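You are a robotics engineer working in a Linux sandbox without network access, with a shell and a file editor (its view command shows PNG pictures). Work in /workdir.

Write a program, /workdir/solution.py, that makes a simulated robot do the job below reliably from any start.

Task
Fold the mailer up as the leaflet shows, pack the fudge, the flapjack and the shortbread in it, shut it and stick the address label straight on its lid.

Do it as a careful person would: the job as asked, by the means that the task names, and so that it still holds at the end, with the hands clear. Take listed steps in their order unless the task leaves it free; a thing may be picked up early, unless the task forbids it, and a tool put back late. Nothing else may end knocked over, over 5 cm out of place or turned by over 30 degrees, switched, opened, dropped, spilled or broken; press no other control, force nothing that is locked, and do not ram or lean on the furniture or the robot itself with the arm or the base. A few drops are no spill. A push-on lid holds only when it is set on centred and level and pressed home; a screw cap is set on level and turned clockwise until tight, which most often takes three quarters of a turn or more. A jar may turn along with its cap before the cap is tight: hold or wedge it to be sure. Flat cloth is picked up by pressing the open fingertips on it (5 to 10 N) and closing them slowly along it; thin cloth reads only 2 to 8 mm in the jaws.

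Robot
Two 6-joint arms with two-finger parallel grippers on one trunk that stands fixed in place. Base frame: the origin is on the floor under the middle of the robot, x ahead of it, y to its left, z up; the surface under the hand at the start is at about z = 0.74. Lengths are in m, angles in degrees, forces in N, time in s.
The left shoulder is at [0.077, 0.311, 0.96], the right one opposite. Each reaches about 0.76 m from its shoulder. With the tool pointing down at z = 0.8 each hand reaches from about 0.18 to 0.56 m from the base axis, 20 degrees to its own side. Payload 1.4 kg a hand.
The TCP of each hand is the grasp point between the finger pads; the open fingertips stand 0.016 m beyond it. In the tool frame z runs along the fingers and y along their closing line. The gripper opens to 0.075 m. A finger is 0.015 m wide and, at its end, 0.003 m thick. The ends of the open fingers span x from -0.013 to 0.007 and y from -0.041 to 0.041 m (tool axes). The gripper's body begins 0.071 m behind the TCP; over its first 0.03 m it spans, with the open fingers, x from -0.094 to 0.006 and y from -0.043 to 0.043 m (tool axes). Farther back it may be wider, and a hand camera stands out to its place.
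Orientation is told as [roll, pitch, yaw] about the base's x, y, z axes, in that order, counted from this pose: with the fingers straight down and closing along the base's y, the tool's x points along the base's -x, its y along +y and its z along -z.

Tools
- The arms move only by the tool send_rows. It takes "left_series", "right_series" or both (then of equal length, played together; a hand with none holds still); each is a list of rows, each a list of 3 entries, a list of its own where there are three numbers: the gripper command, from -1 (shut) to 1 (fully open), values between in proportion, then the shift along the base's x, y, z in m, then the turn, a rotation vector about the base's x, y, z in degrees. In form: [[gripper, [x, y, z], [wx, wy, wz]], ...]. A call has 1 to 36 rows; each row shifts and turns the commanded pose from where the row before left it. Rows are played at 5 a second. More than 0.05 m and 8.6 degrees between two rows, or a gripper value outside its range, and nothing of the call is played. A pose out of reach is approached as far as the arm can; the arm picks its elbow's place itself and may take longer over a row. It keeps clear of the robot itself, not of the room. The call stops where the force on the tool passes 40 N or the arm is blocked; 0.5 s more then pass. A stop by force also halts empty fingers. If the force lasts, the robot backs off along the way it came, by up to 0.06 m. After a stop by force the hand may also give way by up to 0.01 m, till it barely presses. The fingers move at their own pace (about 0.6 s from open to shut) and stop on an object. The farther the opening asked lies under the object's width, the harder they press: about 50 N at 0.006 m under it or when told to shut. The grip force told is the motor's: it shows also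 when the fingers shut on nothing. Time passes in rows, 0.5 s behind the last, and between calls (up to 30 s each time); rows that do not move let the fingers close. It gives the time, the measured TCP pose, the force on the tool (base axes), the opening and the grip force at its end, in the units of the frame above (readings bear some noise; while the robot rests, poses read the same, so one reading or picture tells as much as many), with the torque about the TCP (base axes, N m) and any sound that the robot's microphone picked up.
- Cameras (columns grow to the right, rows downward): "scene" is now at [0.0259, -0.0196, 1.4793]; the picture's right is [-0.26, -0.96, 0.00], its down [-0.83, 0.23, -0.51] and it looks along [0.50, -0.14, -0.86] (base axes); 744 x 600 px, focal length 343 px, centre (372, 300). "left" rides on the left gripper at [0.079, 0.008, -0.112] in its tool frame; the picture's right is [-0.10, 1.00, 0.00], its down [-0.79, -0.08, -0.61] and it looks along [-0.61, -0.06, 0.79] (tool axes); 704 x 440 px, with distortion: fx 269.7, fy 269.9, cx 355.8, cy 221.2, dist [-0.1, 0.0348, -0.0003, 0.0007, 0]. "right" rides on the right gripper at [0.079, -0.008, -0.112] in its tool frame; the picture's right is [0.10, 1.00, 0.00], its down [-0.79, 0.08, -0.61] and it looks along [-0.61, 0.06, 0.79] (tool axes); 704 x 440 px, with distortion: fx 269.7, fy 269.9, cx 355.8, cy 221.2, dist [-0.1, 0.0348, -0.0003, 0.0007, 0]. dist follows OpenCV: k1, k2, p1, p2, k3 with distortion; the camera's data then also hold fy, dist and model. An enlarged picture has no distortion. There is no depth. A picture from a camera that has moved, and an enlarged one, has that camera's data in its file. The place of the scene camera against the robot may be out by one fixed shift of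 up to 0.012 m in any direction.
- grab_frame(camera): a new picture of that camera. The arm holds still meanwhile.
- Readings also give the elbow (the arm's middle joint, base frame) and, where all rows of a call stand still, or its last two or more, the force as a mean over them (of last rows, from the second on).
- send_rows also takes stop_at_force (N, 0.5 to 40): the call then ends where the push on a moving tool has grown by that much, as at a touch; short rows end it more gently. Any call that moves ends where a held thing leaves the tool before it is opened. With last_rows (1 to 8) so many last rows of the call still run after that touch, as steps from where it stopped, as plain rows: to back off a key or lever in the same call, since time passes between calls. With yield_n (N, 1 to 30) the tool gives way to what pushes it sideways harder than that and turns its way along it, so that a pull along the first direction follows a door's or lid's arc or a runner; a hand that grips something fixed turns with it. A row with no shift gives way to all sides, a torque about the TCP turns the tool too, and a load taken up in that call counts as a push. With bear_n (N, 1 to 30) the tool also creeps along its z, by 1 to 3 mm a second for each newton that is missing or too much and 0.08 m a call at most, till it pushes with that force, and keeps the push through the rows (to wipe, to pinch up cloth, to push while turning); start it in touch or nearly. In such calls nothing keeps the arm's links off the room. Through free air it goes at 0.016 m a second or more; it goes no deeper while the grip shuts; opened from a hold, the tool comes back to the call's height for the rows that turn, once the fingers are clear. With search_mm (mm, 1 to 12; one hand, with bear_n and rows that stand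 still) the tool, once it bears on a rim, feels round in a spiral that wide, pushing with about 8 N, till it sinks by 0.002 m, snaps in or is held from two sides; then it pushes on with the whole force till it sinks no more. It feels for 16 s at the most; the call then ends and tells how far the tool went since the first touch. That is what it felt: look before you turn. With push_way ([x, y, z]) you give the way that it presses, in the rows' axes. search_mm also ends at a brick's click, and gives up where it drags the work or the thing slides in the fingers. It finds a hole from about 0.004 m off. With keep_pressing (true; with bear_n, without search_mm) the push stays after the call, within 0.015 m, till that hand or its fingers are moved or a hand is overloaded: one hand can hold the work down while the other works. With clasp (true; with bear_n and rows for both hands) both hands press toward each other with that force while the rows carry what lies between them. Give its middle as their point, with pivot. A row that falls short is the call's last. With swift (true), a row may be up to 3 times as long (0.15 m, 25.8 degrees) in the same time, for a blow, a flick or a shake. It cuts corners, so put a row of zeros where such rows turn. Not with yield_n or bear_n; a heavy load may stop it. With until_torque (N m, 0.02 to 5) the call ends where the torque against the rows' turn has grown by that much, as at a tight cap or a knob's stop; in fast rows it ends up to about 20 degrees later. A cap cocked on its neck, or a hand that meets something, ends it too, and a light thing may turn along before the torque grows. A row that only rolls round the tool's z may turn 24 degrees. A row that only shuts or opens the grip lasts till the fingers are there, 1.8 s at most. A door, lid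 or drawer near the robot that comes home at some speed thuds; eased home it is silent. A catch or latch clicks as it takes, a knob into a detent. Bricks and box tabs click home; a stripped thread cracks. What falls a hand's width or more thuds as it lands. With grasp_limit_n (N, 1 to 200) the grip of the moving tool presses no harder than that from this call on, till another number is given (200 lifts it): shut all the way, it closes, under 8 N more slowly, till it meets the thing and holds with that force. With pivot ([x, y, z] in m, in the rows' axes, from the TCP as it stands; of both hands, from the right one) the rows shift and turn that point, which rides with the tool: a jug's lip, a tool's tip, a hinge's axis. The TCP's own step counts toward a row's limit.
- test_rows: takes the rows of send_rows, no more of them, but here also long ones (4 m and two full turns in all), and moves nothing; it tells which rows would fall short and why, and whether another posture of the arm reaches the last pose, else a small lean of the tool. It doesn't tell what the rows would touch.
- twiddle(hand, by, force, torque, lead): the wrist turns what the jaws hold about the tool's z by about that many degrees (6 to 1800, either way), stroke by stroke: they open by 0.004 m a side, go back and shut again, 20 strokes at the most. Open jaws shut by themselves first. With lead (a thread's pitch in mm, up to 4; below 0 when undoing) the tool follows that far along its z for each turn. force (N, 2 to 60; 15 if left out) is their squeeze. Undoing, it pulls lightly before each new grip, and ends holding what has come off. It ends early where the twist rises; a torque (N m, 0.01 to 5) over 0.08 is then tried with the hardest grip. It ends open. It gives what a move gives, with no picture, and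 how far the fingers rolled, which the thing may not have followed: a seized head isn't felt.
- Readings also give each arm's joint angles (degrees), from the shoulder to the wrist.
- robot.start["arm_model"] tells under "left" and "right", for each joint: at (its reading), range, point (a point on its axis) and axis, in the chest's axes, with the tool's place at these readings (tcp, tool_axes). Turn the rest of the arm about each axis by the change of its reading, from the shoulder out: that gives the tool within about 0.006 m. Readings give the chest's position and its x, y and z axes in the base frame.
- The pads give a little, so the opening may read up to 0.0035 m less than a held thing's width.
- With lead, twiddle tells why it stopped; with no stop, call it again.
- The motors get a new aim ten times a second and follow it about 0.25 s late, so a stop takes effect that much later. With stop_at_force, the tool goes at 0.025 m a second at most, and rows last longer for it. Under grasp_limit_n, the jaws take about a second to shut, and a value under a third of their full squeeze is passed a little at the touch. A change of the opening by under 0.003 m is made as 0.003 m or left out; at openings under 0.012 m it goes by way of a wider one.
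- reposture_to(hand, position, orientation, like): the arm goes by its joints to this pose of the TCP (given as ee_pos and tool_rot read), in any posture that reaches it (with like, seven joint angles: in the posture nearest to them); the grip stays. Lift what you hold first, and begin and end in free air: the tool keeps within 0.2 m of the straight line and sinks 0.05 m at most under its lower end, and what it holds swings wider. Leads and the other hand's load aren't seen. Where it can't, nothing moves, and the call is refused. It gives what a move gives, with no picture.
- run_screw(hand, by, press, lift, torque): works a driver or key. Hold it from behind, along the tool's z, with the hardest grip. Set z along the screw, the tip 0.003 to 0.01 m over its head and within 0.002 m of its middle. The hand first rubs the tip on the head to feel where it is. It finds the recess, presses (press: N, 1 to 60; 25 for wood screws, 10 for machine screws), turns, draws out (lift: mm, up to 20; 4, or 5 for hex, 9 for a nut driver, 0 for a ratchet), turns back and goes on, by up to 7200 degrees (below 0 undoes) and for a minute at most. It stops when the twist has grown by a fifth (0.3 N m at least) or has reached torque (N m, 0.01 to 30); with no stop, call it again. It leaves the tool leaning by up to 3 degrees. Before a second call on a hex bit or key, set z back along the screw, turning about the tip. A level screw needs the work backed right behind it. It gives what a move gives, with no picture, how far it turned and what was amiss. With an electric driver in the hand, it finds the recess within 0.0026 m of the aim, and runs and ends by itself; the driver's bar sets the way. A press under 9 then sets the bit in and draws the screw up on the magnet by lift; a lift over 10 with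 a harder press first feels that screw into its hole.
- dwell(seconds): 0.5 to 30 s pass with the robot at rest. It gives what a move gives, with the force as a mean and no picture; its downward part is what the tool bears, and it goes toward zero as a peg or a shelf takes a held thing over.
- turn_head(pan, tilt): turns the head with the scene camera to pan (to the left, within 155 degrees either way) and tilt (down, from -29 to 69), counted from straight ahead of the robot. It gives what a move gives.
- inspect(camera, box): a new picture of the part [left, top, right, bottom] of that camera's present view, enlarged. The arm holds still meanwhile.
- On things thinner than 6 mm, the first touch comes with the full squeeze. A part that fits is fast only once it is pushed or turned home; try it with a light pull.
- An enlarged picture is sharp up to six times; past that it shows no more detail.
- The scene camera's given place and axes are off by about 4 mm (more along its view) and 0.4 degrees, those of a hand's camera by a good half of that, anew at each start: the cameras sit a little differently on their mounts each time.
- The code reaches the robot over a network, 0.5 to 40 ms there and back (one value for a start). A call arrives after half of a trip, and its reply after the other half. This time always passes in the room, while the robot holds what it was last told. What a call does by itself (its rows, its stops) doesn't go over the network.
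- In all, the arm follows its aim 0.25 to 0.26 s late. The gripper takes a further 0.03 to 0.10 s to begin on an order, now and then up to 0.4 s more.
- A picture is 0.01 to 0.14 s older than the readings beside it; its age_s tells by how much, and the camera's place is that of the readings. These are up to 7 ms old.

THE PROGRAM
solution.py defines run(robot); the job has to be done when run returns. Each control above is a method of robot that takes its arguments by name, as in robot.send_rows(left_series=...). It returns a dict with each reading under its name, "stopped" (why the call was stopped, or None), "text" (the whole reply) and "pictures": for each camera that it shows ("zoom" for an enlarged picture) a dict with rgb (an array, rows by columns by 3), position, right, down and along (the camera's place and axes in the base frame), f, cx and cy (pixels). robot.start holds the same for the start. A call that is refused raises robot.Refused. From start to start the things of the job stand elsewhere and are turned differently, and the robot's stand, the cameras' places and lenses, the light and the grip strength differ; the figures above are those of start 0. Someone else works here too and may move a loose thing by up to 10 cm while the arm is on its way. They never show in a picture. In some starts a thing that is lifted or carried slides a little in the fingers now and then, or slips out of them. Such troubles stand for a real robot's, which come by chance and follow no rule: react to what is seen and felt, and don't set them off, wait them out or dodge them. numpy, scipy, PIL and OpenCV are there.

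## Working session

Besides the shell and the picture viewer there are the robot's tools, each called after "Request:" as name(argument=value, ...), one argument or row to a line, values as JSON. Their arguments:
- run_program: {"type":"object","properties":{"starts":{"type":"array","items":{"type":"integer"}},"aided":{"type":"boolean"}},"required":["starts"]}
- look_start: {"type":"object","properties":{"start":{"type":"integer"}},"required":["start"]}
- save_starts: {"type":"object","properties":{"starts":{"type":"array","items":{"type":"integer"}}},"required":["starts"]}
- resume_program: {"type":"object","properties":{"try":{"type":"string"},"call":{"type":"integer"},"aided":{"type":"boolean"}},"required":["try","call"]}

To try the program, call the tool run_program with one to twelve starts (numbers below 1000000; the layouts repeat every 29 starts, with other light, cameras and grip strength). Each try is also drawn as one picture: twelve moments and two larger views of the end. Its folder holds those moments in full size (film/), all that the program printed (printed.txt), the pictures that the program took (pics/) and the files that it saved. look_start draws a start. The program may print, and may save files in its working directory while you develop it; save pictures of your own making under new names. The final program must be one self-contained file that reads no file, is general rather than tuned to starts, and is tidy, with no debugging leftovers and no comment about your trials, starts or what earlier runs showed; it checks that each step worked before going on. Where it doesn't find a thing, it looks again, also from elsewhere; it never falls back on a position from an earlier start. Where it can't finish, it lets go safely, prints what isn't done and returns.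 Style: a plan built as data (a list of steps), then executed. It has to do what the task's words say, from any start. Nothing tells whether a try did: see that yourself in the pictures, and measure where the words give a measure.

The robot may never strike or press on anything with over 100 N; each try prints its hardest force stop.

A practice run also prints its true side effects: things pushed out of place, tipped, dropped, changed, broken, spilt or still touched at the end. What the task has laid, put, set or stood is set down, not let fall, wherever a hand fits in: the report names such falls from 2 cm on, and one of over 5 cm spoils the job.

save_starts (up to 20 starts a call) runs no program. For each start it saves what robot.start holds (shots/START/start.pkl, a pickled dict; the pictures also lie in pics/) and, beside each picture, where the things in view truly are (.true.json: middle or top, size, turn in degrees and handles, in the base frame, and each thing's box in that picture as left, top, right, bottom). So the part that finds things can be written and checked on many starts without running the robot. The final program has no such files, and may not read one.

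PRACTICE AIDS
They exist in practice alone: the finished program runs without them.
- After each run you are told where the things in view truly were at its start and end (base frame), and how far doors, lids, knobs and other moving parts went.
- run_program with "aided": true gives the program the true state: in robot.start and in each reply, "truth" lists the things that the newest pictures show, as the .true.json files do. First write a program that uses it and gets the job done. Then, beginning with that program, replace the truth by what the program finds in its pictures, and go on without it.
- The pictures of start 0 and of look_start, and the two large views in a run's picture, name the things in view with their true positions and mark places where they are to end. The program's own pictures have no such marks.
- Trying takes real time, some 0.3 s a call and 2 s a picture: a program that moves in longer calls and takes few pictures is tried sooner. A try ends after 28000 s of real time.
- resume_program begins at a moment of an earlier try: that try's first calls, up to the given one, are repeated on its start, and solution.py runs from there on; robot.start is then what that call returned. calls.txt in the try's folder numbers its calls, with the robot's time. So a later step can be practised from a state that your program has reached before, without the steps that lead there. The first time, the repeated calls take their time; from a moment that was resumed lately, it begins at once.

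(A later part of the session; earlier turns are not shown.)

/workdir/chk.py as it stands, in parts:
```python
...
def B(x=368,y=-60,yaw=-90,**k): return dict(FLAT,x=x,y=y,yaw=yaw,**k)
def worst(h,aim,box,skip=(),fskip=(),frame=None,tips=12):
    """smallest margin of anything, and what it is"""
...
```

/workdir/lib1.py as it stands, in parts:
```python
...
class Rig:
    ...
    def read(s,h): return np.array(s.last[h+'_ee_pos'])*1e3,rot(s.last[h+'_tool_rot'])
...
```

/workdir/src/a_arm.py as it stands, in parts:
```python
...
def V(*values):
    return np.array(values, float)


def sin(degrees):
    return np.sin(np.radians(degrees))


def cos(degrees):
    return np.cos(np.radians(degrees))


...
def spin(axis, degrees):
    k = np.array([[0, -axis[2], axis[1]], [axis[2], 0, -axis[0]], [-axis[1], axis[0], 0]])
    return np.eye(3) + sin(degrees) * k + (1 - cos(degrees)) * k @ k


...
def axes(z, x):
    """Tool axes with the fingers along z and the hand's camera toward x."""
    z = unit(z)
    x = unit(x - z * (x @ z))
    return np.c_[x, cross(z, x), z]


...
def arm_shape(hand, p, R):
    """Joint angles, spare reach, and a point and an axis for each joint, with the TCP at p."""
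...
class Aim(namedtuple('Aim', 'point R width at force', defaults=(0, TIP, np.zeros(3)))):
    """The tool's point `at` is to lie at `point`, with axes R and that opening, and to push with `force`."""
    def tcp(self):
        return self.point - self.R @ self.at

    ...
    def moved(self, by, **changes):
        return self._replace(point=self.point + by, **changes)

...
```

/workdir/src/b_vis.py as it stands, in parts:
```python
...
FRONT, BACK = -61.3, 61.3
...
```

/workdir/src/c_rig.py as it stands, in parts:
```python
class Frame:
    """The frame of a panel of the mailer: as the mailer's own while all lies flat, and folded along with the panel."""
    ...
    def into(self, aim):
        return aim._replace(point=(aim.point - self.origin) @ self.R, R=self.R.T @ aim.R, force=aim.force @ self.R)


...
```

```bash
cd /workdir; cat src/b_vis.py mock.py chk.py st.py t5.py lg; ls start0 start0/pics shots/11 shots/11/pics
```

```text
# ---------------------------------------------------------------- the mailer's shape
CARD = 3.0
TABLE = 740.0
FRONT, BACK = -61.3, 61.3


def mirrored(half):
    return half + [(-x, y) for x, y in reversed(half)]


def blank_panels():
    """name: (parent, hinge point, direction from the hinge outward, outline), all as the blank lies flat."""
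    notch = [(10 * cos(a), -130 + 10 * sin(a)) for a in (0, 30, 60, 80)]
    corner = [(62.3 + 20 * cos(a), 292 + 20 * sin(a)) for a in (0, 30, 60, 90)]
    panels = {
        'base': (None, (0, 0), (0, 1), mirrored([(98.3, -61.3), (98.3, 61.3)])),
        'front': ('base', (0, -61.3), (0, -1), mirrored([(95, -61.3), (95, -130)] + notch)),
        'back': ('base', (0, 61.3), (0, 1), mirrored([(95, 61.3), (95, 131)])),
        'lid': ('back', (0, 131), (0, 1), mirrored([(86.8, 131), (86.8, 249.4)])),
        'flap': ('lid', (0, 249.4), (0, 1), mirrored([(82.3, 249.4)] + corner)),
    }
    ear = [(95, 128.5), (130.6, 124.5), (152.9, 112), (152.9, 67), (149.4, 63.5), (95, 63.5)]
    wing = [(86.8, 242.5), (146.8, 221), (146.8, 183.5), (134, 165), (121.6, 149.3), (106.7, 138), (94.3, 134), (86.8, 134)]
    for side, s in (('R', 1), ('L', -1)):
        for name, parent, x, outline in (
                ('fear', 'front', 95, [(u, -v) for u, v in ear]), ('bear', 'back', 95, ear), ('wing', 'lid', 86.8, wing),
                ('outer', 'base', 98.3, [(98.3, -62.5), (167.3, -62.5), (167.3, 62.5), (98.3, 62.5)]),
                ('top', 'outer' + side, 167.3, [(167.3, -61), (174.2, -61), (174.2, 61), (167.3, 61)]),
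                ('inner', 'top' + side, 174.2, [(174.2, -58.8), (241.5, -55.8), (241.5, 55.8), (174.2, 58.8)])):
            panels[name + side] = (parent, (s * x, 0), (s, 0), [(s * u, v) for u, v in outline])
    return panels


PANELS = blank_panels()
NAMES = list(PANELS)
FLAT = dict.fromkeys(NAMES[1:] + ['z', 'roll', 'pitch'], 0.)
SLOTS = [[(sx * x, sy * y) for x, y in ((89.4, 19.6), (94.3, 19.6), (94.3, 44.9), (89.4, 44.9))] for sx in (1, -1) for sy in (1, -1)]


def panel_masks():
    masks = np.zeros((len(NAMES), 700, 700), np.uint8)
    for mask, name in zip(masks, NAMES):
        cv2.fillPoly(mask, [np.int32((np.array(PANELS[name][3]) + 350) * 16)], 1, shift=4)
    return masks


MASKS = panel_masks()


def edge_samples(step=7.0):
    """Points on the cut edges and creases: panel, place on the flat blank, outward normal, and the crease's child panel (-1: cut)."""
    rows = []
    for k, name in enumerate(NAMES):
        for hole, outline in enumerate([PANELS[name][3]] + (SLOTS if name == 'base' else [])):
            outline = np.array(outline, float)
            sense = np.sign(cv2.contourArea(np.float32(outline), True)) * (-1 if hole else 1)
            for a, b in zip(outline, np.roll(outline, -1, 0)):
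                length = np.linalg.norm(b - a)
                normal = sense * V(b[1] - a[1], a[0] - b[0]) / length
                count = max(1, round(length / step))
                for u in (np.arange(count) + .5) / count:
                    p = a + u * (b - a)
                    x, y = np.int32(np.round(p + normal * 1.5 + 350))
                    joined = [j for j in np.flatnonzero(MASKS[:, y, x]) if j != k and not hole
                              and (PANELS[NAMES[j]][0] == name or PANELS[name][0] == NAMES[j])]
                    rows.append((k, *p, *normal, max(joined[0], k) if joined else -1))
    rows = np.array(rows)
    zero = np.zeros((len(rows), 1))
    return rows[:, 0].astype(int), np.c_[rows[:, 1:3], zero], np.c_[rows[:, 3:5], zero], rows[:, 5].astype(int)


EDGE_PANEL, EDGE_POINT, EDGE_NORMAL, EDGE_CREASE = edge_samples()


def place_panels(box):
    """Rotation and shift of every panel in the base frame. A box is its place, its roll, its pitch on the front crease and its crease angles."""
    turn, pitch = spin(Z, box['yaw']) @ spin(Y, box['roll']), spin(X, box['pitch'])
    Rs, ts = [turn @ pitch], [V(box['x'], box['y'], TABLE + box['z']) + turn @ (Z * CARD / 2 + (Y - pitch @ Y) * FRONT)]
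    for name in NAMES[1:]:
        parent, (hx, hy), (ox, oy), _ = PANELS[name]
        j, hinge, fold = NAMES.index(parent), V(hx, hy, 0), spin((oy, -ox, 0), box[name])
        Rs.append(Rs[j] @ fold)
        ts.append(ts[j] + Rs[j] @ (hinge - fold @ hinge))
    return np.array(Rs), np.array(ts)


def first_hit(Rs, ts, eye, rays):
    """Distance along each ray to the nearest panel, and that panel."""
    e = np.einsum('kji,kj->ki', Rs, eye - ts)[:, None]
    d = np.einsum('kji,nj->kni', Rs, rays)
    far = -e[..., 2] / np.where(abs(d[..., 2]) < 1e-6, 1e-6, d[..., 2])
    xy = np.clip(np.round(e[..., :2] + far[..., None] * d[..., :2] + 350), 0, 699).astype(int)
    far[(far < 0) | (MASKS[np.arange(len(Rs))[:, None], xy[..., 1], xy[..., 0]] == 0)] = np.inf
    return far.min(0), far.argmin(0)


# ---------------------------------------------------------------- pictures
class View:
    """A picture with its camera; lengths in mm."""

    def __init__(self, pic):
        self.eye = np.array(pic['position']) * 1e3
        u, _, w = np.linalg.svd(np.array([pic['right'], pic['down'], pic['along']], float))
        self.R = u @ w
        self.f = V(pic['f'], pic.get('fy') or pic['f'])
        self.centre = V(pic['cx'], pic['cy']) - .5
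        self.dist = pic['dist'] if pic.get('dist') is not None else [0] * 5
        self.rgb = np.asarray(pic['rgb'])
        c = np.log(cv2.GaussianBlur(np.float32(self.rgb), (0, 0), .7) + 6)
        self.light, self.warm = c @ np.float32([.35, .5, .15]), c[..., 0] - c[..., 2]

    def project(self, points, shift=np.zeros(6)):
        d = (points - self.eye - shift[:3]) @ (self.R @ Rw(shift[3:]).T).T
        z = np.maximum(d[..., 2], 1)
        x, y = np.clip(d[..., 0] / z, -5, 5), np.clip(d[..., 1] / z, -5, 5)
        k1, k2, p1, p2, k3 = self.dist
        r2 = x * x + y * y
        s = 1 + r2 * (k1 + r2 * (k2 + r2 * k3))
        return np.stack([x * s + 2 * p1 * x * y + p2 * (r2 + 2 * x * x), y * s + p1 * (r2 + 2 * y * y) + 2 * p2 * x * y], -1) * self.f + self.centre

    def move(self, shift):
        self.eye, self.R = self.eye + shift[:3], self.R @ Rw(shift[3:]).T

    def inside(self, uv, margin=4):
        return (uv > margin).all(-1) & (uv < V(*self.rgb.shape[1::-1]) - margin - 1).all(-1)

    def sample(self, image, uv):
        uv = np.float32(uv).reshape(len(uv), -1, 2)
        return cv2.remap(image, uv[..., 0], uv[..., 1], cv2.INTER_LINEAR, borderMode=cv2.BORDER_REPLICATE)


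def visible_edges(view, box):
    """The edge samples that the view can see: index, place on the panel, and what sort of mark each makes."""
    Rs, ts = place_panels(box)
    R, t = Rs[EDGE_PANEL], ts[EDGE_PANEL]
    p = np.einsum('nij,nj->ni', R, EDGE_POINT) + t
    out = np.einsum('nij,nj->ni', R, EDGE_NORMAL)
    ray = p - view.eye
    far = np.linalg.norm(ray, axis=1)
    ray /= far[:, None]
    across = np.cross(np.cross(R[:, :, 2], out), ray)
    across *= (np.sign((across * out).sum(1)) / np.linalg.norm(across, axis=1).clip(1e-6))[:, None]
    bend = np.array([0] + [abs(box[n]) for n in NAMES[1:]] + [999])[EDGE_CREASE]
    front = np.sign(-(ray * R[:, :, 2]).sum(1))
    lift = np.where(bend == 999, np.sign((across * R[:, :, 2]).sum(1)), front) * CARD / 2
    inner_far, inner = first_hit(Rs, ts, view.eye, ray - across * (2 / far)[:, None])
    outer_far, _ = first_hit(Rs, ts, view.eye, ray + across * (4 / far)[:, None])
    good = (inner == EDGE_PANEL) & np.isfinite(inner_far) & (abs((ray * R[:, :, 2]).sum(1)) > .12) & view.inside(view.project(p))
    good &= (bend > 12) | (EDGE_CREASE == EDGE_PANEL)
    kind = np.where(bend <= 12, 2, np.isfinite(outer_far) * 1)
    return np.flatnonzero(good), (EDGE_POINT + lift[:, None] * Z)[good], across[good], kind[good]


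def edge_evidence(view, uv, normal, kind, reach):
    """How much each place along each sample's normal looks like that sample's edge."""
    steps = np.arange(-reach - 8, reach + 9)
    along = np.c_[-normal[:, 1], normal[:, 0]]
    grid = uv[:, None, None] + steps[:, None] * normal[:, None, None] + V(-3, -1.5, 0, 1.5, 3)[:, None, None] * along[:, None, None]
    light, warm = (view.sample(image, grid).reshape(grid.shape[:3]).mean(1) for image in (view.light, view.warm))

    def mean(profile, a, b):
        return sum(profile[:, 8 + k:len(steps) - 8 + k] for k in range(a, b + 1)) / (b - a + 1)

    def soft(x):
        return x * x / (1 + x * x)

    sharp = abs(mean(light, 1, 2) - mean(light, -2, -1) - .3 * (mean(light, 4, 5) - mean(light, -5, -4)))
    tint = mean(warm, 1, 4) - mean(warm, -4, -1)
    groove = np.minimum(mean(light, 5, 7), mean(light, -7, -5)) - mean(light, -1, 1)
    card = mean(warm, -6, -3)
    usual = np.median(card[:, reach][card[:, reach] > .25]) if (card[:, reach] > .25).any() else .5
    clear = (np.minimum(card, mean(warm, 5, 8)) > usual - .3) & (card < usual + .25)
    score = np.choose(kind[:, None], [.75 * soft(np.maximum(tint, 0) / .09) + .35 * soft(sharp / .08), .8 * soft(sharp / .07), .5 * soft(np.maximum(groove, 0) / .035)])
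    raw = np.choose(kind[:, None], [np.maximum(tint, 0) / .09 + .5 * sharp / .08, sharp / .07, groove])
    peak = np.ones_like(score, bool)
    peak[:, 1:-1] = (raw[:, 1:-1] >= raw[:, :-2]) & (raw[:, 1:-1] >= raw[:, 2:])
    peak[:, [0, -1]] = False
    a, b, c = np.roll(raw, 1, 1), raw, np.roll(raw, -1, 1)
    place = steps[8:-8] + np.clip(.5 * (a - c) / np.minimum(a - 2 * b + c, -1e-9), -.5, .5)
    return score * clear * peak, place, clear[:, reach]


CAMERA = ('ex', 'ey', 'ez', 'wx', 'wy', 'wz')


def fit(view, box, slack, widths=(10, 6, 3, 1.5, 1.2)):
    """Pulls the model onto the picture's edges. slack: how far each free number may be off. Gives the box, the camera's shift, the share of edges found and each number's doubt."""
    keys, sigma = list(slack), V(*slack.values())
    x = np.zeros(len(keys))

    def state(x):
        change = dict(zip(keys, x))
        return {k: v + change.get(k, 0) for k, v in box.items()}, V(*[change.get(k, 0) for k in CAMERA])

    def places(x, index, local):
        moved, shift = state(x)
        Rs, ts = place_panels(moved)
        return np.einsum('nij,nj->ni', Rs[EDGE_PANEL[index]], local) + ts[EDGE_PANEL[index]], shift

    for width in widths:
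        moved, shift = state(x)
        seen = copy.copy(view)
        seen.move(shift)
        index, local, across, kind = visible_edges(seen, moved)
        if len(index) < 10:
            return moved, shift, 0., dict(slack)
        p, _ = places(x, index, local)
        uv = seen.project(p)
        tangent = seen.project(p + np.cross(across, p - seen.eye) / 300) - uv
        normal = np.c_[-tangent[:, 1], tangent[:, 0]] / np.linalg.norm(tangent, axis=1).clip(1e-9)[:, None]
        normal *= np.sign(((seen.project(p + across) - uv) * normal).sum(1))[:, None]
        score, place, clear = edge_evidence(view, uv, normal, kind, int(3 * width) + 2)
        J = np.array([((view.project(*places(x + e * .1, index, local)) - uv) * normal).sum(1) / .1 for e in np.eye(len(x))]).T
        dx = np.zeros(len(x))
        for _ in range(8):
            w = score ** 2 * np.exp(-.5 * ((place - (J @ dx)[:, None]) / width) ** 2)
            total = w.sum(1)
            aim, trust = (w * place).sum(1) / (total + 1e-9), total / (total + .08)
            H = J.T @ (J * trust[:, None]) / (4 * width ** 2) + np.diag(sigma ** -2)
            dx = np.linalg.solve(H, J.T @ (trust * aim) / (4 * width ** 2) - x / sigma ** 2)
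        x += dx
    return (*state(x), trust[clear].sum() / max(clear.sum(), 30), dict(zip(keys, np.sqrt(np.diag(np.linalg.inv(H))))))


def plan_view(view, image, height, step=4):
    """The picture as seen from straight above, at that height: the image, and the base-frame place of each cell."""
    places = np.stack(np.meshgrid(np.arange(60, 900, step), np.arange(-700, 700, step), [height], indexing='ij'), -1)[:, :, 0].astype(float)
    uv = view.project(places)
    return np.where(view.inside(uv, 0), view.sample(image, uv), 0), places


def search_blank(view):
    """The place and turn at which the flat blank best covers the card-coloured part of the table."""
    warm, places = plan_view(view, view.warm, TABLE + CARD)
    wood = np.percentile(warm[(warm > .35) & (abs(places[..., 1]) < 450)], 70)
    card, table = (np.float32(np.exp(-((warm - level) / .12) ** 2)) for level in (wood - .27, wood))
    card, table = (cv2.copyMakeBorder(image, 90, 90, 90, 90, cv2.BORDER_CONSTANT) for image in (card, table))
    best = -np.inf, None
    for yaw in range(-141, -38, 3):
        shape = np.zeros((181, 181), np.float32)
        for *_, outline in PANELS.values():
            cv2.fillPoly(shape, [np.int32((np.array(outline) @ spin(Z, yaw)[:2, :2].T / 4 + 90)[:, ::-1] * 16)], 1, shift=4)
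        rim = cv2.dilate(shape, np.ones((13, 13))) - shape
        score = cv2.matchTemplate(card - table, shape - 1.5 * rim, cv2.TM_CCORR)
        cell = np.unravel_index(score.argmax(), score.shape)
        if score[cell] > best[0]:
            best = score[cell], dict(FLAT, x=places[cell][0], y=places[cell][1], yaw=float(yaw))
    return best[1]


"""mock.py [y0 ...]: dry run of solution.py without vision; prints limits that are near"""
import sys,pickle,json,os
os.makedirs('/tmp/mock',exist_ok=True); os.chdir('/tmp/mock')
exec(compile(open('/workdir/solution.py').read(),'solution.py','exec')); exec(open('/workdir/geo.py').read())
class Mock:
    class Refused(Exception): pass
    def __init__(s):
        s.start=pickle.load(open('/workdir/shots/0/start.pkl','rb')); s.st=dict(s.start); s.st['clock']=0; s.w={'left':75,'right':75}; s.seen={}
        s.P={h:Arm(h,s.st).read for h in SIDE}
    def send_rows(s,left_series=None,right_series=None,**k):
        W={h:x for h,x in(('left',left_series),('right',right_series)) if x}; w=s.seen.setdefault(s.tag,{})
        def low(k,v,lim):
            if v<lim: w[k]=min(w.get(k,1e9),round(v))
        n=len(next(iter(W.values()))); s.st['clock']+=.5+.2*n
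        for i in range(n):
            for h,rows in W.items():
                g,d,r=rows[i]; p,R=s.P[h]; p=p+np.array(d)*1e3; R=Rw(r)@R; s.P[h]=p,R; s.w[h]=wd=(g+1)*37.5
                j,m,_,_=arm_shape(h,p,R); low(h[0]+' reach',m,12); low(h[0]+' plate',plate(h,p,R,wd),8); low(h[0]+' table',table(h,p,R,wd),-25)
                for q in range(6): low(h[0]+' j%d'%(q+1),min(j[q]-JOINT_RANGE[q,0],JOINT_RANGE[q,1]-j[q]),7)
            low('gap',gap((*s.P['left'],s.w['left']),(*s.P['right'],s.w['right'])),18)
        for h in W: s.st[h+'_gripper_width']=max(s.w[h],2)/1e3
        s.st['text']=''; return dict(s.st)
    def dwell(s,**k): return dict(s.st)
    turn_head=dwell
class Dry(Dev):
    def move(s,paths,*a,**k):
        f=sys._getframe(1); s.robot.r.tag='%s:%d'%(f.f_code.co_name,f.f_lineno); Job.move(s,paths,*a,**k)
        for h,a in s.arm.items(): a.read=bent(h,a.aim.tcp(),a.aim.R,a.torques(a.aim)/GEARS)
    def look(s,guesses=({},),**k): s.box.update(guesses[len(guesses)//2]); return 1
    def peek(s,*a): pass
    def save(s,*a): pass
    def survey(s): s.park(); s.box=dict(FLAT,x=WORK_X+10,y=Y0,yaw=-88)
    def find_blank(s): s.box.update(x=WORK_X,yaw=-90)
if os.path.exists('/workdir/dry.py'): exec(open('/workdir/dry.py').read())
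for Y0 in [float(a) for a in sys.argv[1:]]+[None]*bool(STATE):
    m=Mock(); g=Dry(Spy(m))
    if STATE:
        g.load(STATE)
        if Y0 is not None:
            old=g.frame; g.box.update(x=WORK_X,y=Y0,yaw=-90)
            for h,a in g.arm.items():
                if norm(old.into(a.aim).point)<200: a.aim=g.frame.out(old.into(a.aim)); a.told=a.read=a.order(a.aim)
        for h,a in g.arm.items(): m.P[h]=a.told
    else: g.survey()
    main(g); print('y0',Y0,'%.0fs'%m.st['clock'])
    for k,w in m.seen.items():
        if w: print('  ',k,w)
# static checks: exec after solution parts + geo.py
def hand_points(w):
    P=[];L=[]
    for s in(-1,1):
        for d in(0,5,10,20,30,40,55,72,87):
            xm=np.interp(d,[0,20,40,55,72,87],[-10,-24,-40,-58,-94,-94]); t=min(3+d*.287,25)
            for x in np.linspace(xm,5,max(2,int((5-xm)/9)+1)):
                for y in(0,t): P.append((x,s*(w/2+y),16-d)); L.append('f%+d d%d'%(s,d))
    hw=max(43,w/2+32)
    for z in(-71,-86,-101):
        for x in np.linspace(-94,6,9):
            for y in np.linspace(-1,1,9)*(hw if z>-90 else 43): P.append((x,y,z)); L.append('body')
    return np.array(P,float),L
OUT={n:np.float32(PANELS[n][3]) for n in NAMES}
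def panel_gap(pts,rad,box,skip=()):
    Rs,ts=place_panels(box); res={}
    for n,R,t in zip(NAMES,Rs,ts):
        if n in skip: continue
        q=(pts-t)@R; near=np.flatnonzero(abs(q[:,2])-rad<25)
        if not len(near): continue
        d=np.array([np.hypot(max(0,-cv2.pointPolygonTest(OUT[n],(float(a),float(b)),True)),max(0,abs(c)-1.5)) for a,b,c in q[near]])-rad[near]
        res[n]=(d.min(),near[d.argmin()])
    return res
def check(h,aim,box,frame=None,skip=(),lim=8,tips=12):
    a=(frame or Frame(box)).out(aim); p,R=a.tcp(),a.R
    P,L=hand_points(a.width); keep=P[:,2]<=16-tips; L=[l for l,k in zip(L,keep) if k]; P=p+P[keep]@R.T
    S=spheres(h,p,R,a.width); k=(LK>0)|(SP[:,3]<-100)
    pts=np.r_[P,S[k]]; rad=np.r_[np.zeros(len(P)),SP[k,4]]; L+=['cam' if l==0 and x>30 else 'link%d'%l for l,x in zip(LK[k],SP[k,1])]
    o=['%s:%s %.0f'%(n,L[i],d) for n,(d,i) in panel_gap(pts,rad,box,skip).items() if d<lim]
    z=pts[:,2]-rad-740
    if z.min()<lim: o.append('table:%s %.0f'%(L[z.argmin()],z.min()))
    j,m,_,_=arm_shape(h,p,R); jm=np.minimum(j-JOINT_RANGE[:,0],JOINT_RANGE[:,1]-j)
    if m<15: o.append('REACH %.0f'%m)
    o+=['J%d %.0f'%(q+1,jm[q]) for q in range(6) if jm[q]<8]
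    pl=plate(h,p,R,a.width)
    if pl<10: o.append('PLATE %.0f'%pl)
    return ', '.join(o) or 'ok'
def hgap(L,R_,box):
    F=Frame(box); a,b=F.out(L),F.out(R_); return gap((a.tcp(),a.R,a.width),(b.tcp(),b.R,b.width))
def B(x=368,y=-60,yaw=-90,**k): return dict(FLAT,x=x,y=y,yaw=yaw,**k)
def worst(h,aim,box,skip=(),fskip=(),frame=None,tips=12):
    """smallest margin of anything, and what it is"""
    a=(frame or Frame(box)).out(aim); p,R=a.tcp(),a.R
    P,L=hand_points(a.width); keep=P[:,2]<=16-tips; L=[l for l,k in zip(L,keep) if k]; P=p+P[keep]@R.T
    S=spheres(h,p,R,a.width); k=(LK>0)|(SP[:,3]<-100)
    pts=np.r_[P,S[k]]; rad=np.r_[np.zeros(len(P)),SP[k,4]]; L+=['cam' if l==0 and x>30 else 'link%d'%l for l,x in zip(LK[k],SP[k,1])]
    L=np.array(L); fin=np.array([l[0]=='f' and 'd87' not in l for l in L])
    o=[(d,n+':'+L[~fin][i]) for n,(d,i) in panel_gap(pts[~fin],rad[~fin],box,skip).items()]
    o+=[(d,n+':'+L[fin][i]) for n,(d,i) in panel_gap(pts[fin],rad[fin],box,tuple(skip)+tuple(fskip)).items()]
    z=pts[:,2]-rad-740; o.append((z.min(),'table:'+L[z.argmin()]))
    j,m,_,_=arm_shape(h,p,R); jm=np.minimum(j-JOINT_RANGE[:,0],JOINT_RANGE[:,1]-j)
    o+=[(m/2,'reach'),(jm.min()*1.5,'J%d'%(jm.argmin()+1)),(plate(h,p,R,a.width),'plate')]
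    return min(o)
import os; os.chdir('/workdir')
for f in('src/a_arm.py','src/b_vis.py','src/c_rig.py','src/d_job.py','geo.py','chk.py'): exec(open(f).read())
np.set_printoptions(precision=1,suppress=True,linewidth=200)
exec(open('st.py').read())
for tilt in(25,32,40,48):
    out=[]
    for x0,y0 in((380,-138),(380,-60),(380,-15),(365,90)):
        w=[]
        for a,wd in((64,36),(64,3),(78,3),(94,3),(84,30)):
            b=B(x=x0,y=y0,back=a,front=90,bearL=88); F=Frame(b)
            rel=Aim(V(-96,BACK+36,44),axes(V(0,-cos(tilt+26),-sin(tilt+26)),Z),wd)
            aim=F.into(Frame(b,'back').out(rel))
            m=worst('left',aim,b,fskip=('bearL',)); w.append((m[0],a,m[1]))
            g=Aim(V(70, FRONT - 28, CARD / 2), axes(V(-sin(25), cos(25), 0), X))
            w.append((hgap(aim,F.into(Frame(b,'front').out(g)),b),a,'gap'))
        m=min(w); out.append('%3.0f %3d %-14s'%m)
    print(tilt,*out)
for tilt in(30,36,42,50):
    out=[]
    for x0,y0 in((380,-138),(380,-60),(380,-15),(365,90)):
        w=[]
        for a,wd in((64,36),(64,3),(78,3),(94,3),(84,30)):
            b=B(x=x0,y=y0,back=a,front=90,bearL=88); F=Frame(b)
            rel=Aim(V(-96,BACK+36,44),axes(V(0,-cos(tilt),-sin(tilt)),Z),wd)
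            aim=F.into(Frame(b,'back').out(rel))
            m=worst('left',aim,b,fskip=('bearL',)); w.append((m[0],a,m[1]))
        m=min(w); out.append('%3.0f %3d %-14s'%m)
    print('rel',tilt,*out)
#!/bin/bash
# lg [n]: log of the newest run
d=$(ls -d /workdir/runs/* | tail -1); echo $d; cut -c1-${2:-210} $d/log.txt | tail -${1:-200}; ls $d/pics | grep png | tr '\n' ' '
shots/11:
pics
start.pkl

shots/11/pics:
000_left.json
000_left.png
000_left.true.json
000_right.json
000_right.png
000_right.true.json
000_scene.json
000_scene.png
000_scene.true.json

start0:
pics

start0/pics:
000_left.json
000_left.png
000_right.json
000_right.png
000_scene.json
000_scene.png
```

View /workdir/start0/pics/000_scene.png

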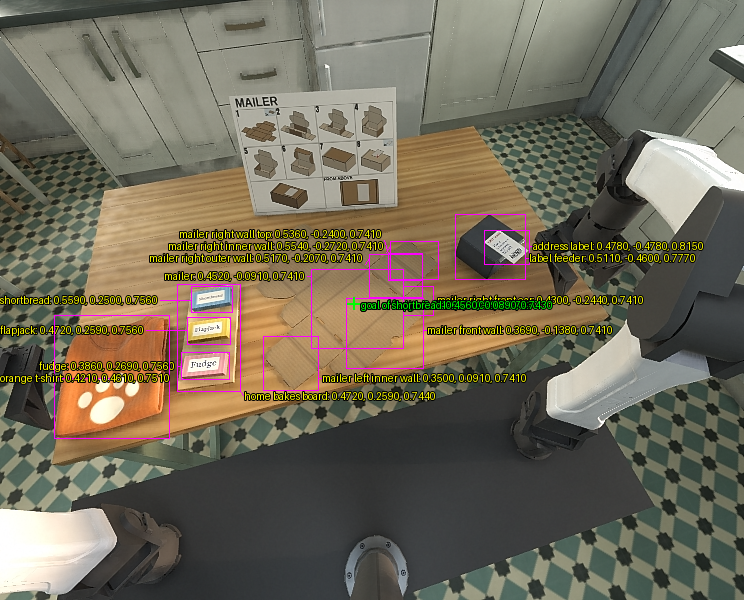

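```bash
cd /workdir; ./lg 120 230; cat mont.py; cat geo.py
```

```text
/workdir/runs/042_start11
69 105s slide:721 r [-0.8  0.5  2.8][ 0.1 -0.1  0. ] F[ 0 -2  1] w2.1/53 M(408 -95 2|-85 t1) front=86 back=64
70 108s set_back:770 l [-0.3  1.3  4.6][0.4 0.1 0.2] F[-1 10 -1] w40.3/0 M(409 -95 2|-85 t1) front=86
71 109s settle:528 l [-1.  -0.2 -0.5][-0.1  0.2  0. ] F[ 0 -2  1] w40.3/0 M(409 -95 2|-85 t1) front=86
72 111s set_back:772 l [ 0.7  1.  -0.6][ 0.1 -0.2 -0.3] F[0 1 0] w2.1/53 M(409 -95 2|-85 t1) front=86 back=65
73 112s let_go:754 r [-0.2 -1.4  1.8][-0.1 -0.1  0. ] F[ 0 -2  1] w30.4/0 M(409 -95 3|-85 t3) front=70 back=67
74 113s let_go:755 r [-0.  -0.9 -2.6][-0.4 -0.2  0.3] F[-1  2 -3] w30.2/0 M(411 -98 2|-83 t1) bearL=-2 back=65 front=42
76 119s set_back:776 l [1.9 0.2 3.9][ 0.4 -0.7 -0.5] F[1 3 4] w2.1/53 M(410 -97 4|-84 t2) bearL=-3 outerL=2 back=138 front=42
77 123s set_back:777 r [-0.7  1.7  3.5][0.2 0.4 0.3] F[1 0 3] w0.0/41 M(410 -97 4|-84 t2) bearL=-3 outerL=2 back=138 bearR=-4
78 124s set_back:778 r [-0.4 -1.7  0.8][-0.4  0.3  0.2] F[-1  6 10] w0.0/41 l [ 1.9 -0.2  2.2][ 0.5 -0.2 -0.5] F[1 1 3] w2.1/53 M(406 -97 0|-86 t0) back=138 bearR=-4
79 126s let_go:754 l [ 1.6 -0.2  1.8][ 0.5 -0.2 -0.5] F[1 0 2] w30.2/0 M(405 -98 0|-86 t0) bearL=-7 back=140 bearR=-7
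80 127s let_go:755 l [ 0.2 -2.6 -4.5][-0.5  0.6 -0.3] F[4 1 0] w30.2/0 M(404 -98 0|-86 t0) back=140 bearL=-8 bearR=-9
81 128s set_back:780 r [0.2 1.4 8.3][ 0.2 -0.3 -0.2] F[ 0  1 25] w0.0/41 M(404 -98 0|-86 t0) back=147 bearL=-23 bearR=-23
82   zoom M(404 -98 0|-86 t0) back=148 bearL=-23 bearR=-23
83 wait 12 M(404 -98 0|-86 t0) back=162 bearR=-78 bearL=-78 front=41
84 143s set_back:783 r [  5.  -23.3 -13.5][-4.9 -1.4 -0.2] F[-2  3  1] w0.0/41 M(395 -102 0|-89 t0) back=154 bearR=-59 bearL=-59 front=41
85 146s set_back:784 l [-0.3 -2.6 -1. ][ 0.   0.5 -0.3] F[-1 -1  2] w0.0/39 M(395 -103 0|-89 t0) bearL=-59 back=154 bearR=-59 front=41
86 148s set_back:785 r [ 0.4  0.2 -0.2][-0.1 -0.4  0.4] F[ 2 11  3] w0.0/41 M(396 -103 0|-89 t0) bearL=-44 wingL=3 back=146 lid=2 front=41
88 152s set_back:787 l [ 0.6 -1.3 -0.9][ 0.   0.2 -0.3] F[-2 -6  1] w0.0/40 M(396 -103 0|-89 t0) bearL=-44 back=101 lid=2 front=41
89 154s let_go:754 l [ 0.7 -1.3 -0.7][ 0.1  0.1 -0.3] F[0 0 0] w29.9/0 M(393 -104 1|-88 t0) bearL=-46 wingL=2 back=103 lid=2 front=41
90 155s let_go:755 l [ 0.6  0.6 -3.5][-0.2  0.2 -0. ] F[ 2 -1 -1] w29.9/0 M(393 -104 0|-88 t0) bearL=-44 back=101 lid=2
91   zoom M(393 -104 0|-88 t0) bearL=-44 back=101 lid=2
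   fit (385.2 -108.3|-87.9) front=41 back=74 lid=-6 fearR=-3 bearR=-6 bearL=-2 q0.46 lid~2.3 bearL~3.6 bearR~3.0
92 158s grip_front:709 r [0.6 2.6 2.2][ 0.5 -0.2 -0.4] F[1 5 2] w74.1/0 M(393 -104 0|-88 t0) bearL=-44 front=41 lid=2 back~102
93 161s grip_front:710 r [-2.2  5.2  4.8][1.1 0.4 0.3] F[ 0 -3  4] w2.1/53 M(397 -99 0|-87 t0) front=92 bearL=-44 bearR=-44
94 162s grip_front:716 r [-0.9  1.3  0.7][-0.3  0.3  0.2] F[ 0  4 -1] w2.1/53 M(399 -100 1|-88 t0) front=90 bearL=-44 bearR=-44
95 163s slide:721 r [-1.   9.6  4.9][1.9 0.5 0.3] F[1 1 2] w2.1/53 M(396 -101 3|-88 t2) front=86 bearL=-44 back=95
96   zoom M(396 -101 3|-88 t2) front=86 bearL=-44 back=95
   fit (388.7 -105.1|-87.9) front=90 back=80 lid=-5 fearR=-3 bearR=-9 bearL=-3 q0.41 back~1.6 lid~2.5 bearL~3.6 bearR~2.6
== saved back2 at call 96 163s
97 168s fold_ear:807 l [-1.6 -2.6 -0.4][-0.6 -0.  -0.3] F[-2 -6  1] w0.0/41 M(396 -101 3|-88 t2) bearL=-44 front=86 back=95
98 171s fold_ear:808 l [-2.9  9.8  4.1][ 0.9 -0.5  1.3] F[-3 -1  1] w0.0/41 M(396 -101 3|-88 t2) bearL=-44 back=92 front=86
99 wait 4 M(396 -101 3|-88 t2) bearL=-44 back=92 front=86
100 177s fold_ear:810 l [ 0.8 -2.  -4.8][-0.2  0.3  0. ] F[ 0 -3  0] w0.0/41 M(396 -101 3|-88 t2) bearL=-44 front=86
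101 178s fold_ear:811 l [ 2.1  1.1 -3.5][-0.   0.2 -0.2] F[ 3  4 -3] w0.0/41 M(396 -101 3|-88 t2) front=86 bearL=-44
102 181s draw_back_up:818 l [ 0.1 -3.6 -3.4][-0.5  0.5 -0.2] F[-7 -5  2] w42.1/0 M(396 -101 3|-88 t2) bearL=-44 front=86 back=87
103 182s draw_back_up:819 l [ 0.5 -1.7 -2.1][-0.3  0.3 -0.3] F[-3 -1  1] w0.0/39 M(396 -101 3|-88 t2) bearL=-44 front=86 back=86
104 184s draw_back_up:820 l [-0.5 -1.  -4. ][-0.8  0.4  0.1] F[ 2  2 -1] w0.0/39 M(396 -101 3|-88 t2) bearL=-44 front=86 back=86
105 185s draw_back_up:821 l [-2.4 -3.  -7.9][-0.3  1.  -0.5] F[-4 -4 -2] w0.0/39 M(396 -101 3|-88 t2) bearL=-44 front=86 back=86
106 187s let_go:754 l [-1.8 -3.1 -7.7][-0.4  1.  -0.6] F[1 0 0] w29.9/0 M(396 -101 3|-88 t2) bearL=-44 front=86 back=86
107 188s let_go:755 l [ 0.2 -0.6 -4.5][-0.5  0.6 -0.6] F[ 6  4 -2] w29.9/0 M(396 -101 3|-88 t2) front=86 bearL=-44
108 192s fold_ear:807 l [-1.6 -2.2 -0.8][-0.3  0.3 -0.2] F[-2 -2  3] w0.0/41 M(396 -101 3|-88 t2) front=86 back=86
109 195s fold_ear:808 l [ 0.3 -8.4 -0.7][-1.5 -0.1 -1. ] F[-3 -1  2] w0.0/41 M(397 -102 2|-89 t2) fearL=140 front=86 bearL=-44 back=86
110 wait 4 M(397 -102 2|-89 t2) fearL=140 front=86 bearL=-44 back=86
111 201s fold_ear:810 l [-1.9 -2.5 -5. ][-0.5  0.7 -0.3] F[ 3  3 -3] w0.0/41 M(397 -102 2|-89 t2) fearL=81 front=86 bearL=-44
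112 202s fold_ear:811 l [-1.3 -2.6 -7.3][-0.6  0.5 -0.1] F[ 1 -3 -2] w0.0/41 M(397 -102 2|-89 t2) front=86 fearL=80
114   zoom M(397 -102 2|-89 t2) front=86 back=86 bearR=-44 fearL=80
   fit (389.5 -106.6|-89.0) front=90 back=87 lid=-5 fearR=-3 bearR=-9 fearL=80 bearL=80 q0.56 
== saved ears at call 114 205s
115 207s roll_side:832 r [3.4 2.5 1.9][ 0.9 -1.8 -0. ] F[-1 -5  4] w2.1/53 l [-3.5  0.7  1. ][0.4 0.3 0.3] F[-2 -1  3] w0.0/41 M(398 -102 12|-89 t5) front=89 outerR=2 topR=2 back=86 bearR=-44
116 209s roll_side:833 l [-2.7  2.9  1.7][0.3 0.4 0.4] F[-4 -1  3] w0.0/41 M(398 -104 11|-89 t5) front=89 outerR=2 topR=2 back=86
117   zoom M(398 -104 11|-89 t5) front=89 outerR=2 topR=2 back=86
118 210s roll_side:835 l [-3.5  1.3 -3.3][0.1 1.  0.3] F[-1  1 -8] w0.0/41 r [0.5 1.4 2.1][0.5 0.3 0.3] F[3 0 2] w2.1/53 M(397 -100 1|-89 t1) innerL=8 topL=9 front=88 outerL=16 fearL=80 back=87
119 214s roll_side:843 l [ 3.1 -6.5 -8.2][-1.  -0.6 -0.7] F[-1  1  3] w62.4/0 r [-0.4  1.6  1.8][0.7 0.3 0.6] F[ 3 -2  1] w2.1/53 M(397 -99 1|-88 t1) fearL=89 topL=99 innerL=11 outerL=88 front=88 bearL=-60
120   zoom M(397 -99 1|-88 t1) fearL=89 topL=99 innerL=11 outerL=88 front=88 bearL=-60
121   STOP stopped in row 5 (left hand): the held thing left the tool; the comman
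121 216s roll_side:846 l [-4.6 -6.2 -0.2][-1.3  0.8  0.2] F[0 0 0] w39.0/0 r [1.4 0.9 0.9][ 0.6 -0.2  0.8] F[1 0 0] w2.1/53 M(396 -100 1|-88 t0) fearL=90 innerL=38 topL=99 outerL=89 front=89 bearL=-62 back=84
122   zoom M(396 -100 1|-88 t0) fearL=90 innerL=38 topL=99 outerL=89 front=89 bearL=-62 back=84
123 219s roll_side:848 l [ 3.4 -9.4  2.9][-2.  -0.6  0.4] F[-5  2  7] w21.8/15 M(396 -103 1|-89 t0) fearL=90 innerL=71 outerL=89 topL=93 front=89 bearL=-62 back=84
124   zoom M(396 -103 1|-89 t0) fearL=90 innerL=71 outerL=89 topL=93 front=89 bearL=-62 back=84
125 220s roll_side:850 l [ 8.7 -8.4  3.4][-2.3 -2.7  0. ] F[-8 -1  7] w17.4/46 M(396 -105 1|-89 t0) fearL=90 innerL=88 outerL=89 topL=81 front=89 bearL=-61 back=84
126   zoom M(396 -105 1|-89 t0) fearL=90 innerL=88 outerL=89 topL=81 front=89 bearL=-61 back=84
127 221s roll_side:852 l [ 8.5 -7.2  2.5][-2.1 -2.7  0. ] F[-3 -3 14] w16.6/42 r [4.3 0.6 0.4][ 0.2 -0.6  0.3] F[4 0 0] w2.1/53 M(396 -105 0|-89 t0) fearL=90 innerL=91 outerL=89 topL=79 front=89 bearL=-60 back=84
128 223s roll_side:853 l [ 4.  -5.5  3.6][-1.8 -1.2 -0.3] F[-2 -1  3] w8.6/53 M(397 -104 1|-89 t0) fearL=90 innerL=104 outerL=90 topL=76 front=89 bearL=-64 back=84
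129 224s let_go:754 l [ 4.6 -1.1  2.3][-0.6 -1.4 -0. ] F[ 0 -1  2] w29.6/0 M(397 -104 1|-89 t0) fearL=90 innerL=100 outerL=90 topL=80 front=89 bearL=-64 back=84
130 225s let_go:755 l [ 3.5 -0.8 -6. ][-0.7 -0.7  0.1] F[ 2  3 -2] w29.6/0 M(397 -104 1|-89 t0) topL=80 fearL=90 front=89 innerL=99 outerL=90
131   zoom M(397 -104 1|-89 t0) topL=80 fearL=90 front=89 innerL=99 outerL=90
088_zoom.png 105_zoom.png 116_zoom.png 122_zoom.png 144_zoom.png 147_zoom.png 150_zoom.png 153_zoom.png 155_zoom.png 157_zoom.png 162_zoom.png import sys
from PIL import Image, ImageDraw
def mont(files,out,cols=3,w=600):
    ims=[Image.open(f).convert('RGB') for f in files]
    h=max(int(i.height*w/i.width) for i in ims)
    rows=(len(ims)+cols-1)//cols
    W=Image.new('RGB',(cols*w,rows*h))
    for k,i in enumerate(ims):
        i=i.resize((w,int(i.height*w/i.width)),Image.LANCZOS); ImageDraw.Draw(i).text((3,3),files[k].split('/')[-1][:-4],fill=(255,255,0))
        W.paste(i,((k%cols)*w,(k//cols)*h))
    W.save(out)
if __name__=='__main__':
    import os
    if os.path.exists('pics/m.png'): os.remove('pics/m.png')
    mont(sys.argv[3:],'pics/m.png',int(sys.argv[1]),int(sys.argv[2]))
# collision spheres for dry runs (needs a_arm loaded)
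SP=np.load('/workdir/spheres.npy'); SP=np.r_[SP[6:7],SP[9:],[[0,x,y,-84,15] for x in(-82,-57,-32,-7) for y in(-26,0,26)],[[0,10,0,-125,6],[0,35,0,-122,6],[0,58,0,-120,6],[0,85,0,-116,16]]]
SP=np.r_[np.c_[SP,np.zeros(len(SP))],[[0,x,s*y,z,r,s] for s in(-1,1) for x,y,z,r in((-2,1,11,5),(-6,4,-10,8),(-16,4,-12,7),(-6,8,-35,11),(-30,8,-38,11),(-6,14,-62,12),(-30,14,-62,12),(-55,14,-62,12),(-80,14,-66,12),(-8,20,-78,12),(-80,20,-78,12))]]; LK=SP[:,0].astype(int)
def spheres(h,p,R,w=0):
    _,_,P,A=arm_shape(h,p,R); b,sh,e,wr,c,_=P; l=A[1]; k=A[4]; u=unit(c-wr); fa=unit(wr-e)
    O=np.array([p,c,wr]); M=np.array([R,np.c_[k,l,u],np.c_[cross(fa,l),l,fa]])
    return O[LK]+np.einsum('nij,nj->ni',M[LK],SP[:,1:4]+Y*SP[:,5:6]*w/2)
def gap(PL,PR):
    a,b=spheres('left',*PL),spheres('right',*PR); return (np.linalg.norm(a[:,None]-b[None],axis=-1)-SP[:,4][:,None]-SP[:,4]).min()
def plate(h,p,R,w=0):
    a=spheres(h,p,R,w); d=np.c_[a[:,0]-154,a[:,2]-859]
    return (np.linalg.norm(np.maximum(d,0),axis=1)+np.minimum(d.max(1),0)-SP[:,4]-10)[LK<2].min()
def table(h,p,R,w=0):
    a=spheres(h,p,R,w); return (a[:,2]-740-SP[:,4])[(SP[:,3]<-30)|(LK>0)].min()
def margins(h,p,R,w=0):
    j,m,_,_=arm_shape(h,p,R); return m,np.minimum(j-JOINT_RANGE[:,0],JOINT_RANGE[:,1]-j).min(),plate(h,p,R,w),table(h,p,R,w)
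```

```bash
cd /workdir
cat > t6.py <<'E'
exec(open('st.py').read())
for sl in(22,30,38):
  for x0 in(380,400):
    out=[]
    for y0 in(-138,-90,-40,0):
        w=[]
        for a,e,wd,ao in((65,0,40,80),(80,0,3,80),(90,0,3,90),(120,0,3,120),(138,-8,3,138),(147,-25,3,147),(155,-45,3,155),(160,-55,3,160)):
            b=B(x=x0,y=y0,back=a,front=41,bearL=e,bearR=e); F=Frame(b)
            rel=Aim(V(-126,BACK+50,1.5),axes(V(cos(sl),-sin(sl),0),-Y),wd)
            aim=F.into(Frame(b,'bearL').out(rel))
            if ao!=a: aim=aim._replace(R=spin(X,ao-a)@aim.R)
            m=worst('left',aim,b,fskip=('bearL',)); w.append((m[0],a,m[1]))
            if wd>10:
                m=worst('left',aim.moved(-55*aim.R[:,2]),b,fskip=('bearL',)); w.append((m[0],-a,m[1]))
        w.sort(); out.append('%3.0f %3d %-11s'%w[0]+'%3.0f %3d %-11s|'%w[1])
    print(sl,x0,*out)
E
python3 t6.py
```

```text
22 380  -7 160 J6           0  65 table:cam  | -16 160 J6          -9 155 J6         | -27 160 J6         -22 155 J6         | -38 160 J6         -35 155 J6         |
22 400  -9 160 J6          -1 155 J6         | -18 160 J6         -11 155 J6         | -30 160 J6         -24 155 J6         | -40 160 J6         -36 155 J6         |
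30 380  -0 160 J6           0  65 wingL:f+1 d55|  -8 160 J6           0  65 wingL:f+1 d55| -19 160 J6         -11 155 J6         | -29 160 J6         -23 155 J6         |
30 400  -3 160 J6           0  65 wingL:f+1 d55| -11 160 J6          -2 155 J6         | -21 160 J6         -14 155 J6         | -31 160 J6         -24 155 J6         |
38 380   0  65 wingL:f+1 d55  0  80 wingL:f+1 d40|  -2 160 J6           0  65 wingL:f+1 d55| -11 160 J6          -3 155 J6         | -20 160 J6         -12 155 J6         |
38 400   0  65 wingL:f+1 d55  0  80 wingL:f+1 d40|  -5 160 J6           0  65 wingL:f+1 d55| -14 160 J6          -5 155 J6         | -23 160 J6         -15 155 J6         |
```

```bash
cd /workdir; cat > t6.py <<'E'
exec(open('st.py').read())
for flip,sl,gx,gr in((1,30,126,50),(-1,35,126,50),(-1,45,126,48),(-1,55,130,46),(-1,62,132,44)):
  for x0 in(380,):
    out=[]
    for y0 in(-138,-70,0):
        w=[];J=[]
        for a,e,wd,ao in((65,0,40,80),(80,0,3,80),(90,0,3,90),(120,0,3,120),(138,-8,3,138),(147,-25,3,147),(155,-45,3,155),(160,-55,3,160)):
            b=B(x=x0,y=y0,back=a,front=41,bearL=e,bearR=e); F=Frame(b)
            rel=Aim(V(-gx,BACK+gr,1.5),axes(V(cos(sl),-sin(sl),0),-flip*Y),wd)
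            aim=F.into(Frame(b,'bearL').out(rel))
            if ao!=a: aim=aim._replace(R=spin(X,ao-a)@aim.R)
            m=worst('left',aim,b,fskip=('bearL',)); w.append((m[0],a,m[1]))
            A=F.out(aim); J.append(arm_shape('left',A.tcp(),A.R)[0][3:].round().astype(int))
            if wd>10:
                m=worst('left',aim.moved(-55*aim.R[:,2]),b,fskip=('bearL',)); w.append((m[0],-a,m[1]))
        w.sort(); print(flip,sl,y0,*['%3.0f %3d %-14s'%x for x in w[:3]],J[1],J[4],J[6])
E
python3 t6.py
```

```text
1 30 -138  -0 160 J6               0  65 wingL:f+1 d55    0  80 wingL:f+1 d55  [ 10  34 -46] [-59  57 -72] [ -12   70 -112]
1 30 -70 -12 160 J6              -4 155 J6               0  65 wingL:f+1 d55  [ 23  31 -61] [-58  47 -80] [ -12   64 -121]
1 30 0 -29 160 J6             -23 155 J6               0  65 wingL:f+1 d55  [ 41  30 -80] [-47  36 -94] [  -8   58 -133]
-1 35 -138  -7  80 J6              -6  90 J6              -6  65 J6             [ 12  36 123] [-54  53 100] [-7 69 61]
-1 35 -70   0 120 innerL:f+1 d72   2 138 table:body       6  65 table:f-1 d72  [ 25  35 107] [-50  45  91] [-6 64 52]
-1 35 0   0 120 innerL:f+1 d72   2 138 table:body       6  65 table:f-1 d72  [41 35 90] [-37  36  77] [-2 59 41]
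-1 45 -138  -2  90 J6              -2  80 J6              -1  65 J6             [ 25  45 119] [-53  66 102] [-16  80  65]
-1 45 -70  15 120 innerL:f+1 d72  16  90 J6              16 138 table:body     [ 33  44 107] [-52  57  94] [-18  74  57]
-1 45 0  15 120 innerL:f+1 d72  16 138 table:body      23  65 table:f-1 d72  [43 45 93] [-45  48  82] [-16  67  48]
-1 55 -138  -1  90 J6               1  80 J6               2  65 J6             [ 36  54 117] [-49  79 104] [-23  92  68]
-1 55 -70  15  90 J6              15 120 J6              17  80 J6             [ 40  54 107] [-52  70  96] [-28  85  61]
-1 55 0  21  65 wingL:f-1 d72   22  80 wingL:cam       22  90 wingL:cam      [47 54 95] [-49  60  86] [-29  77  52]
-1 62 -138  -1  90 J6               0 120 J6               1  80 J6             [ 43  61 117] [-46  89 106] [-28 101  70]
-1 62 -70  13 120 J6              13 138 wingL:cam       13  80 wingL:cam      [ 45  60 108] [-51  80  98] [-34  94  64]
-1 62 0  13 138 wingL:cam       13  80 wingL:cam       13  90 wingL:cam      [49 61 97] [-51  70  89] [-38  85  55]
```

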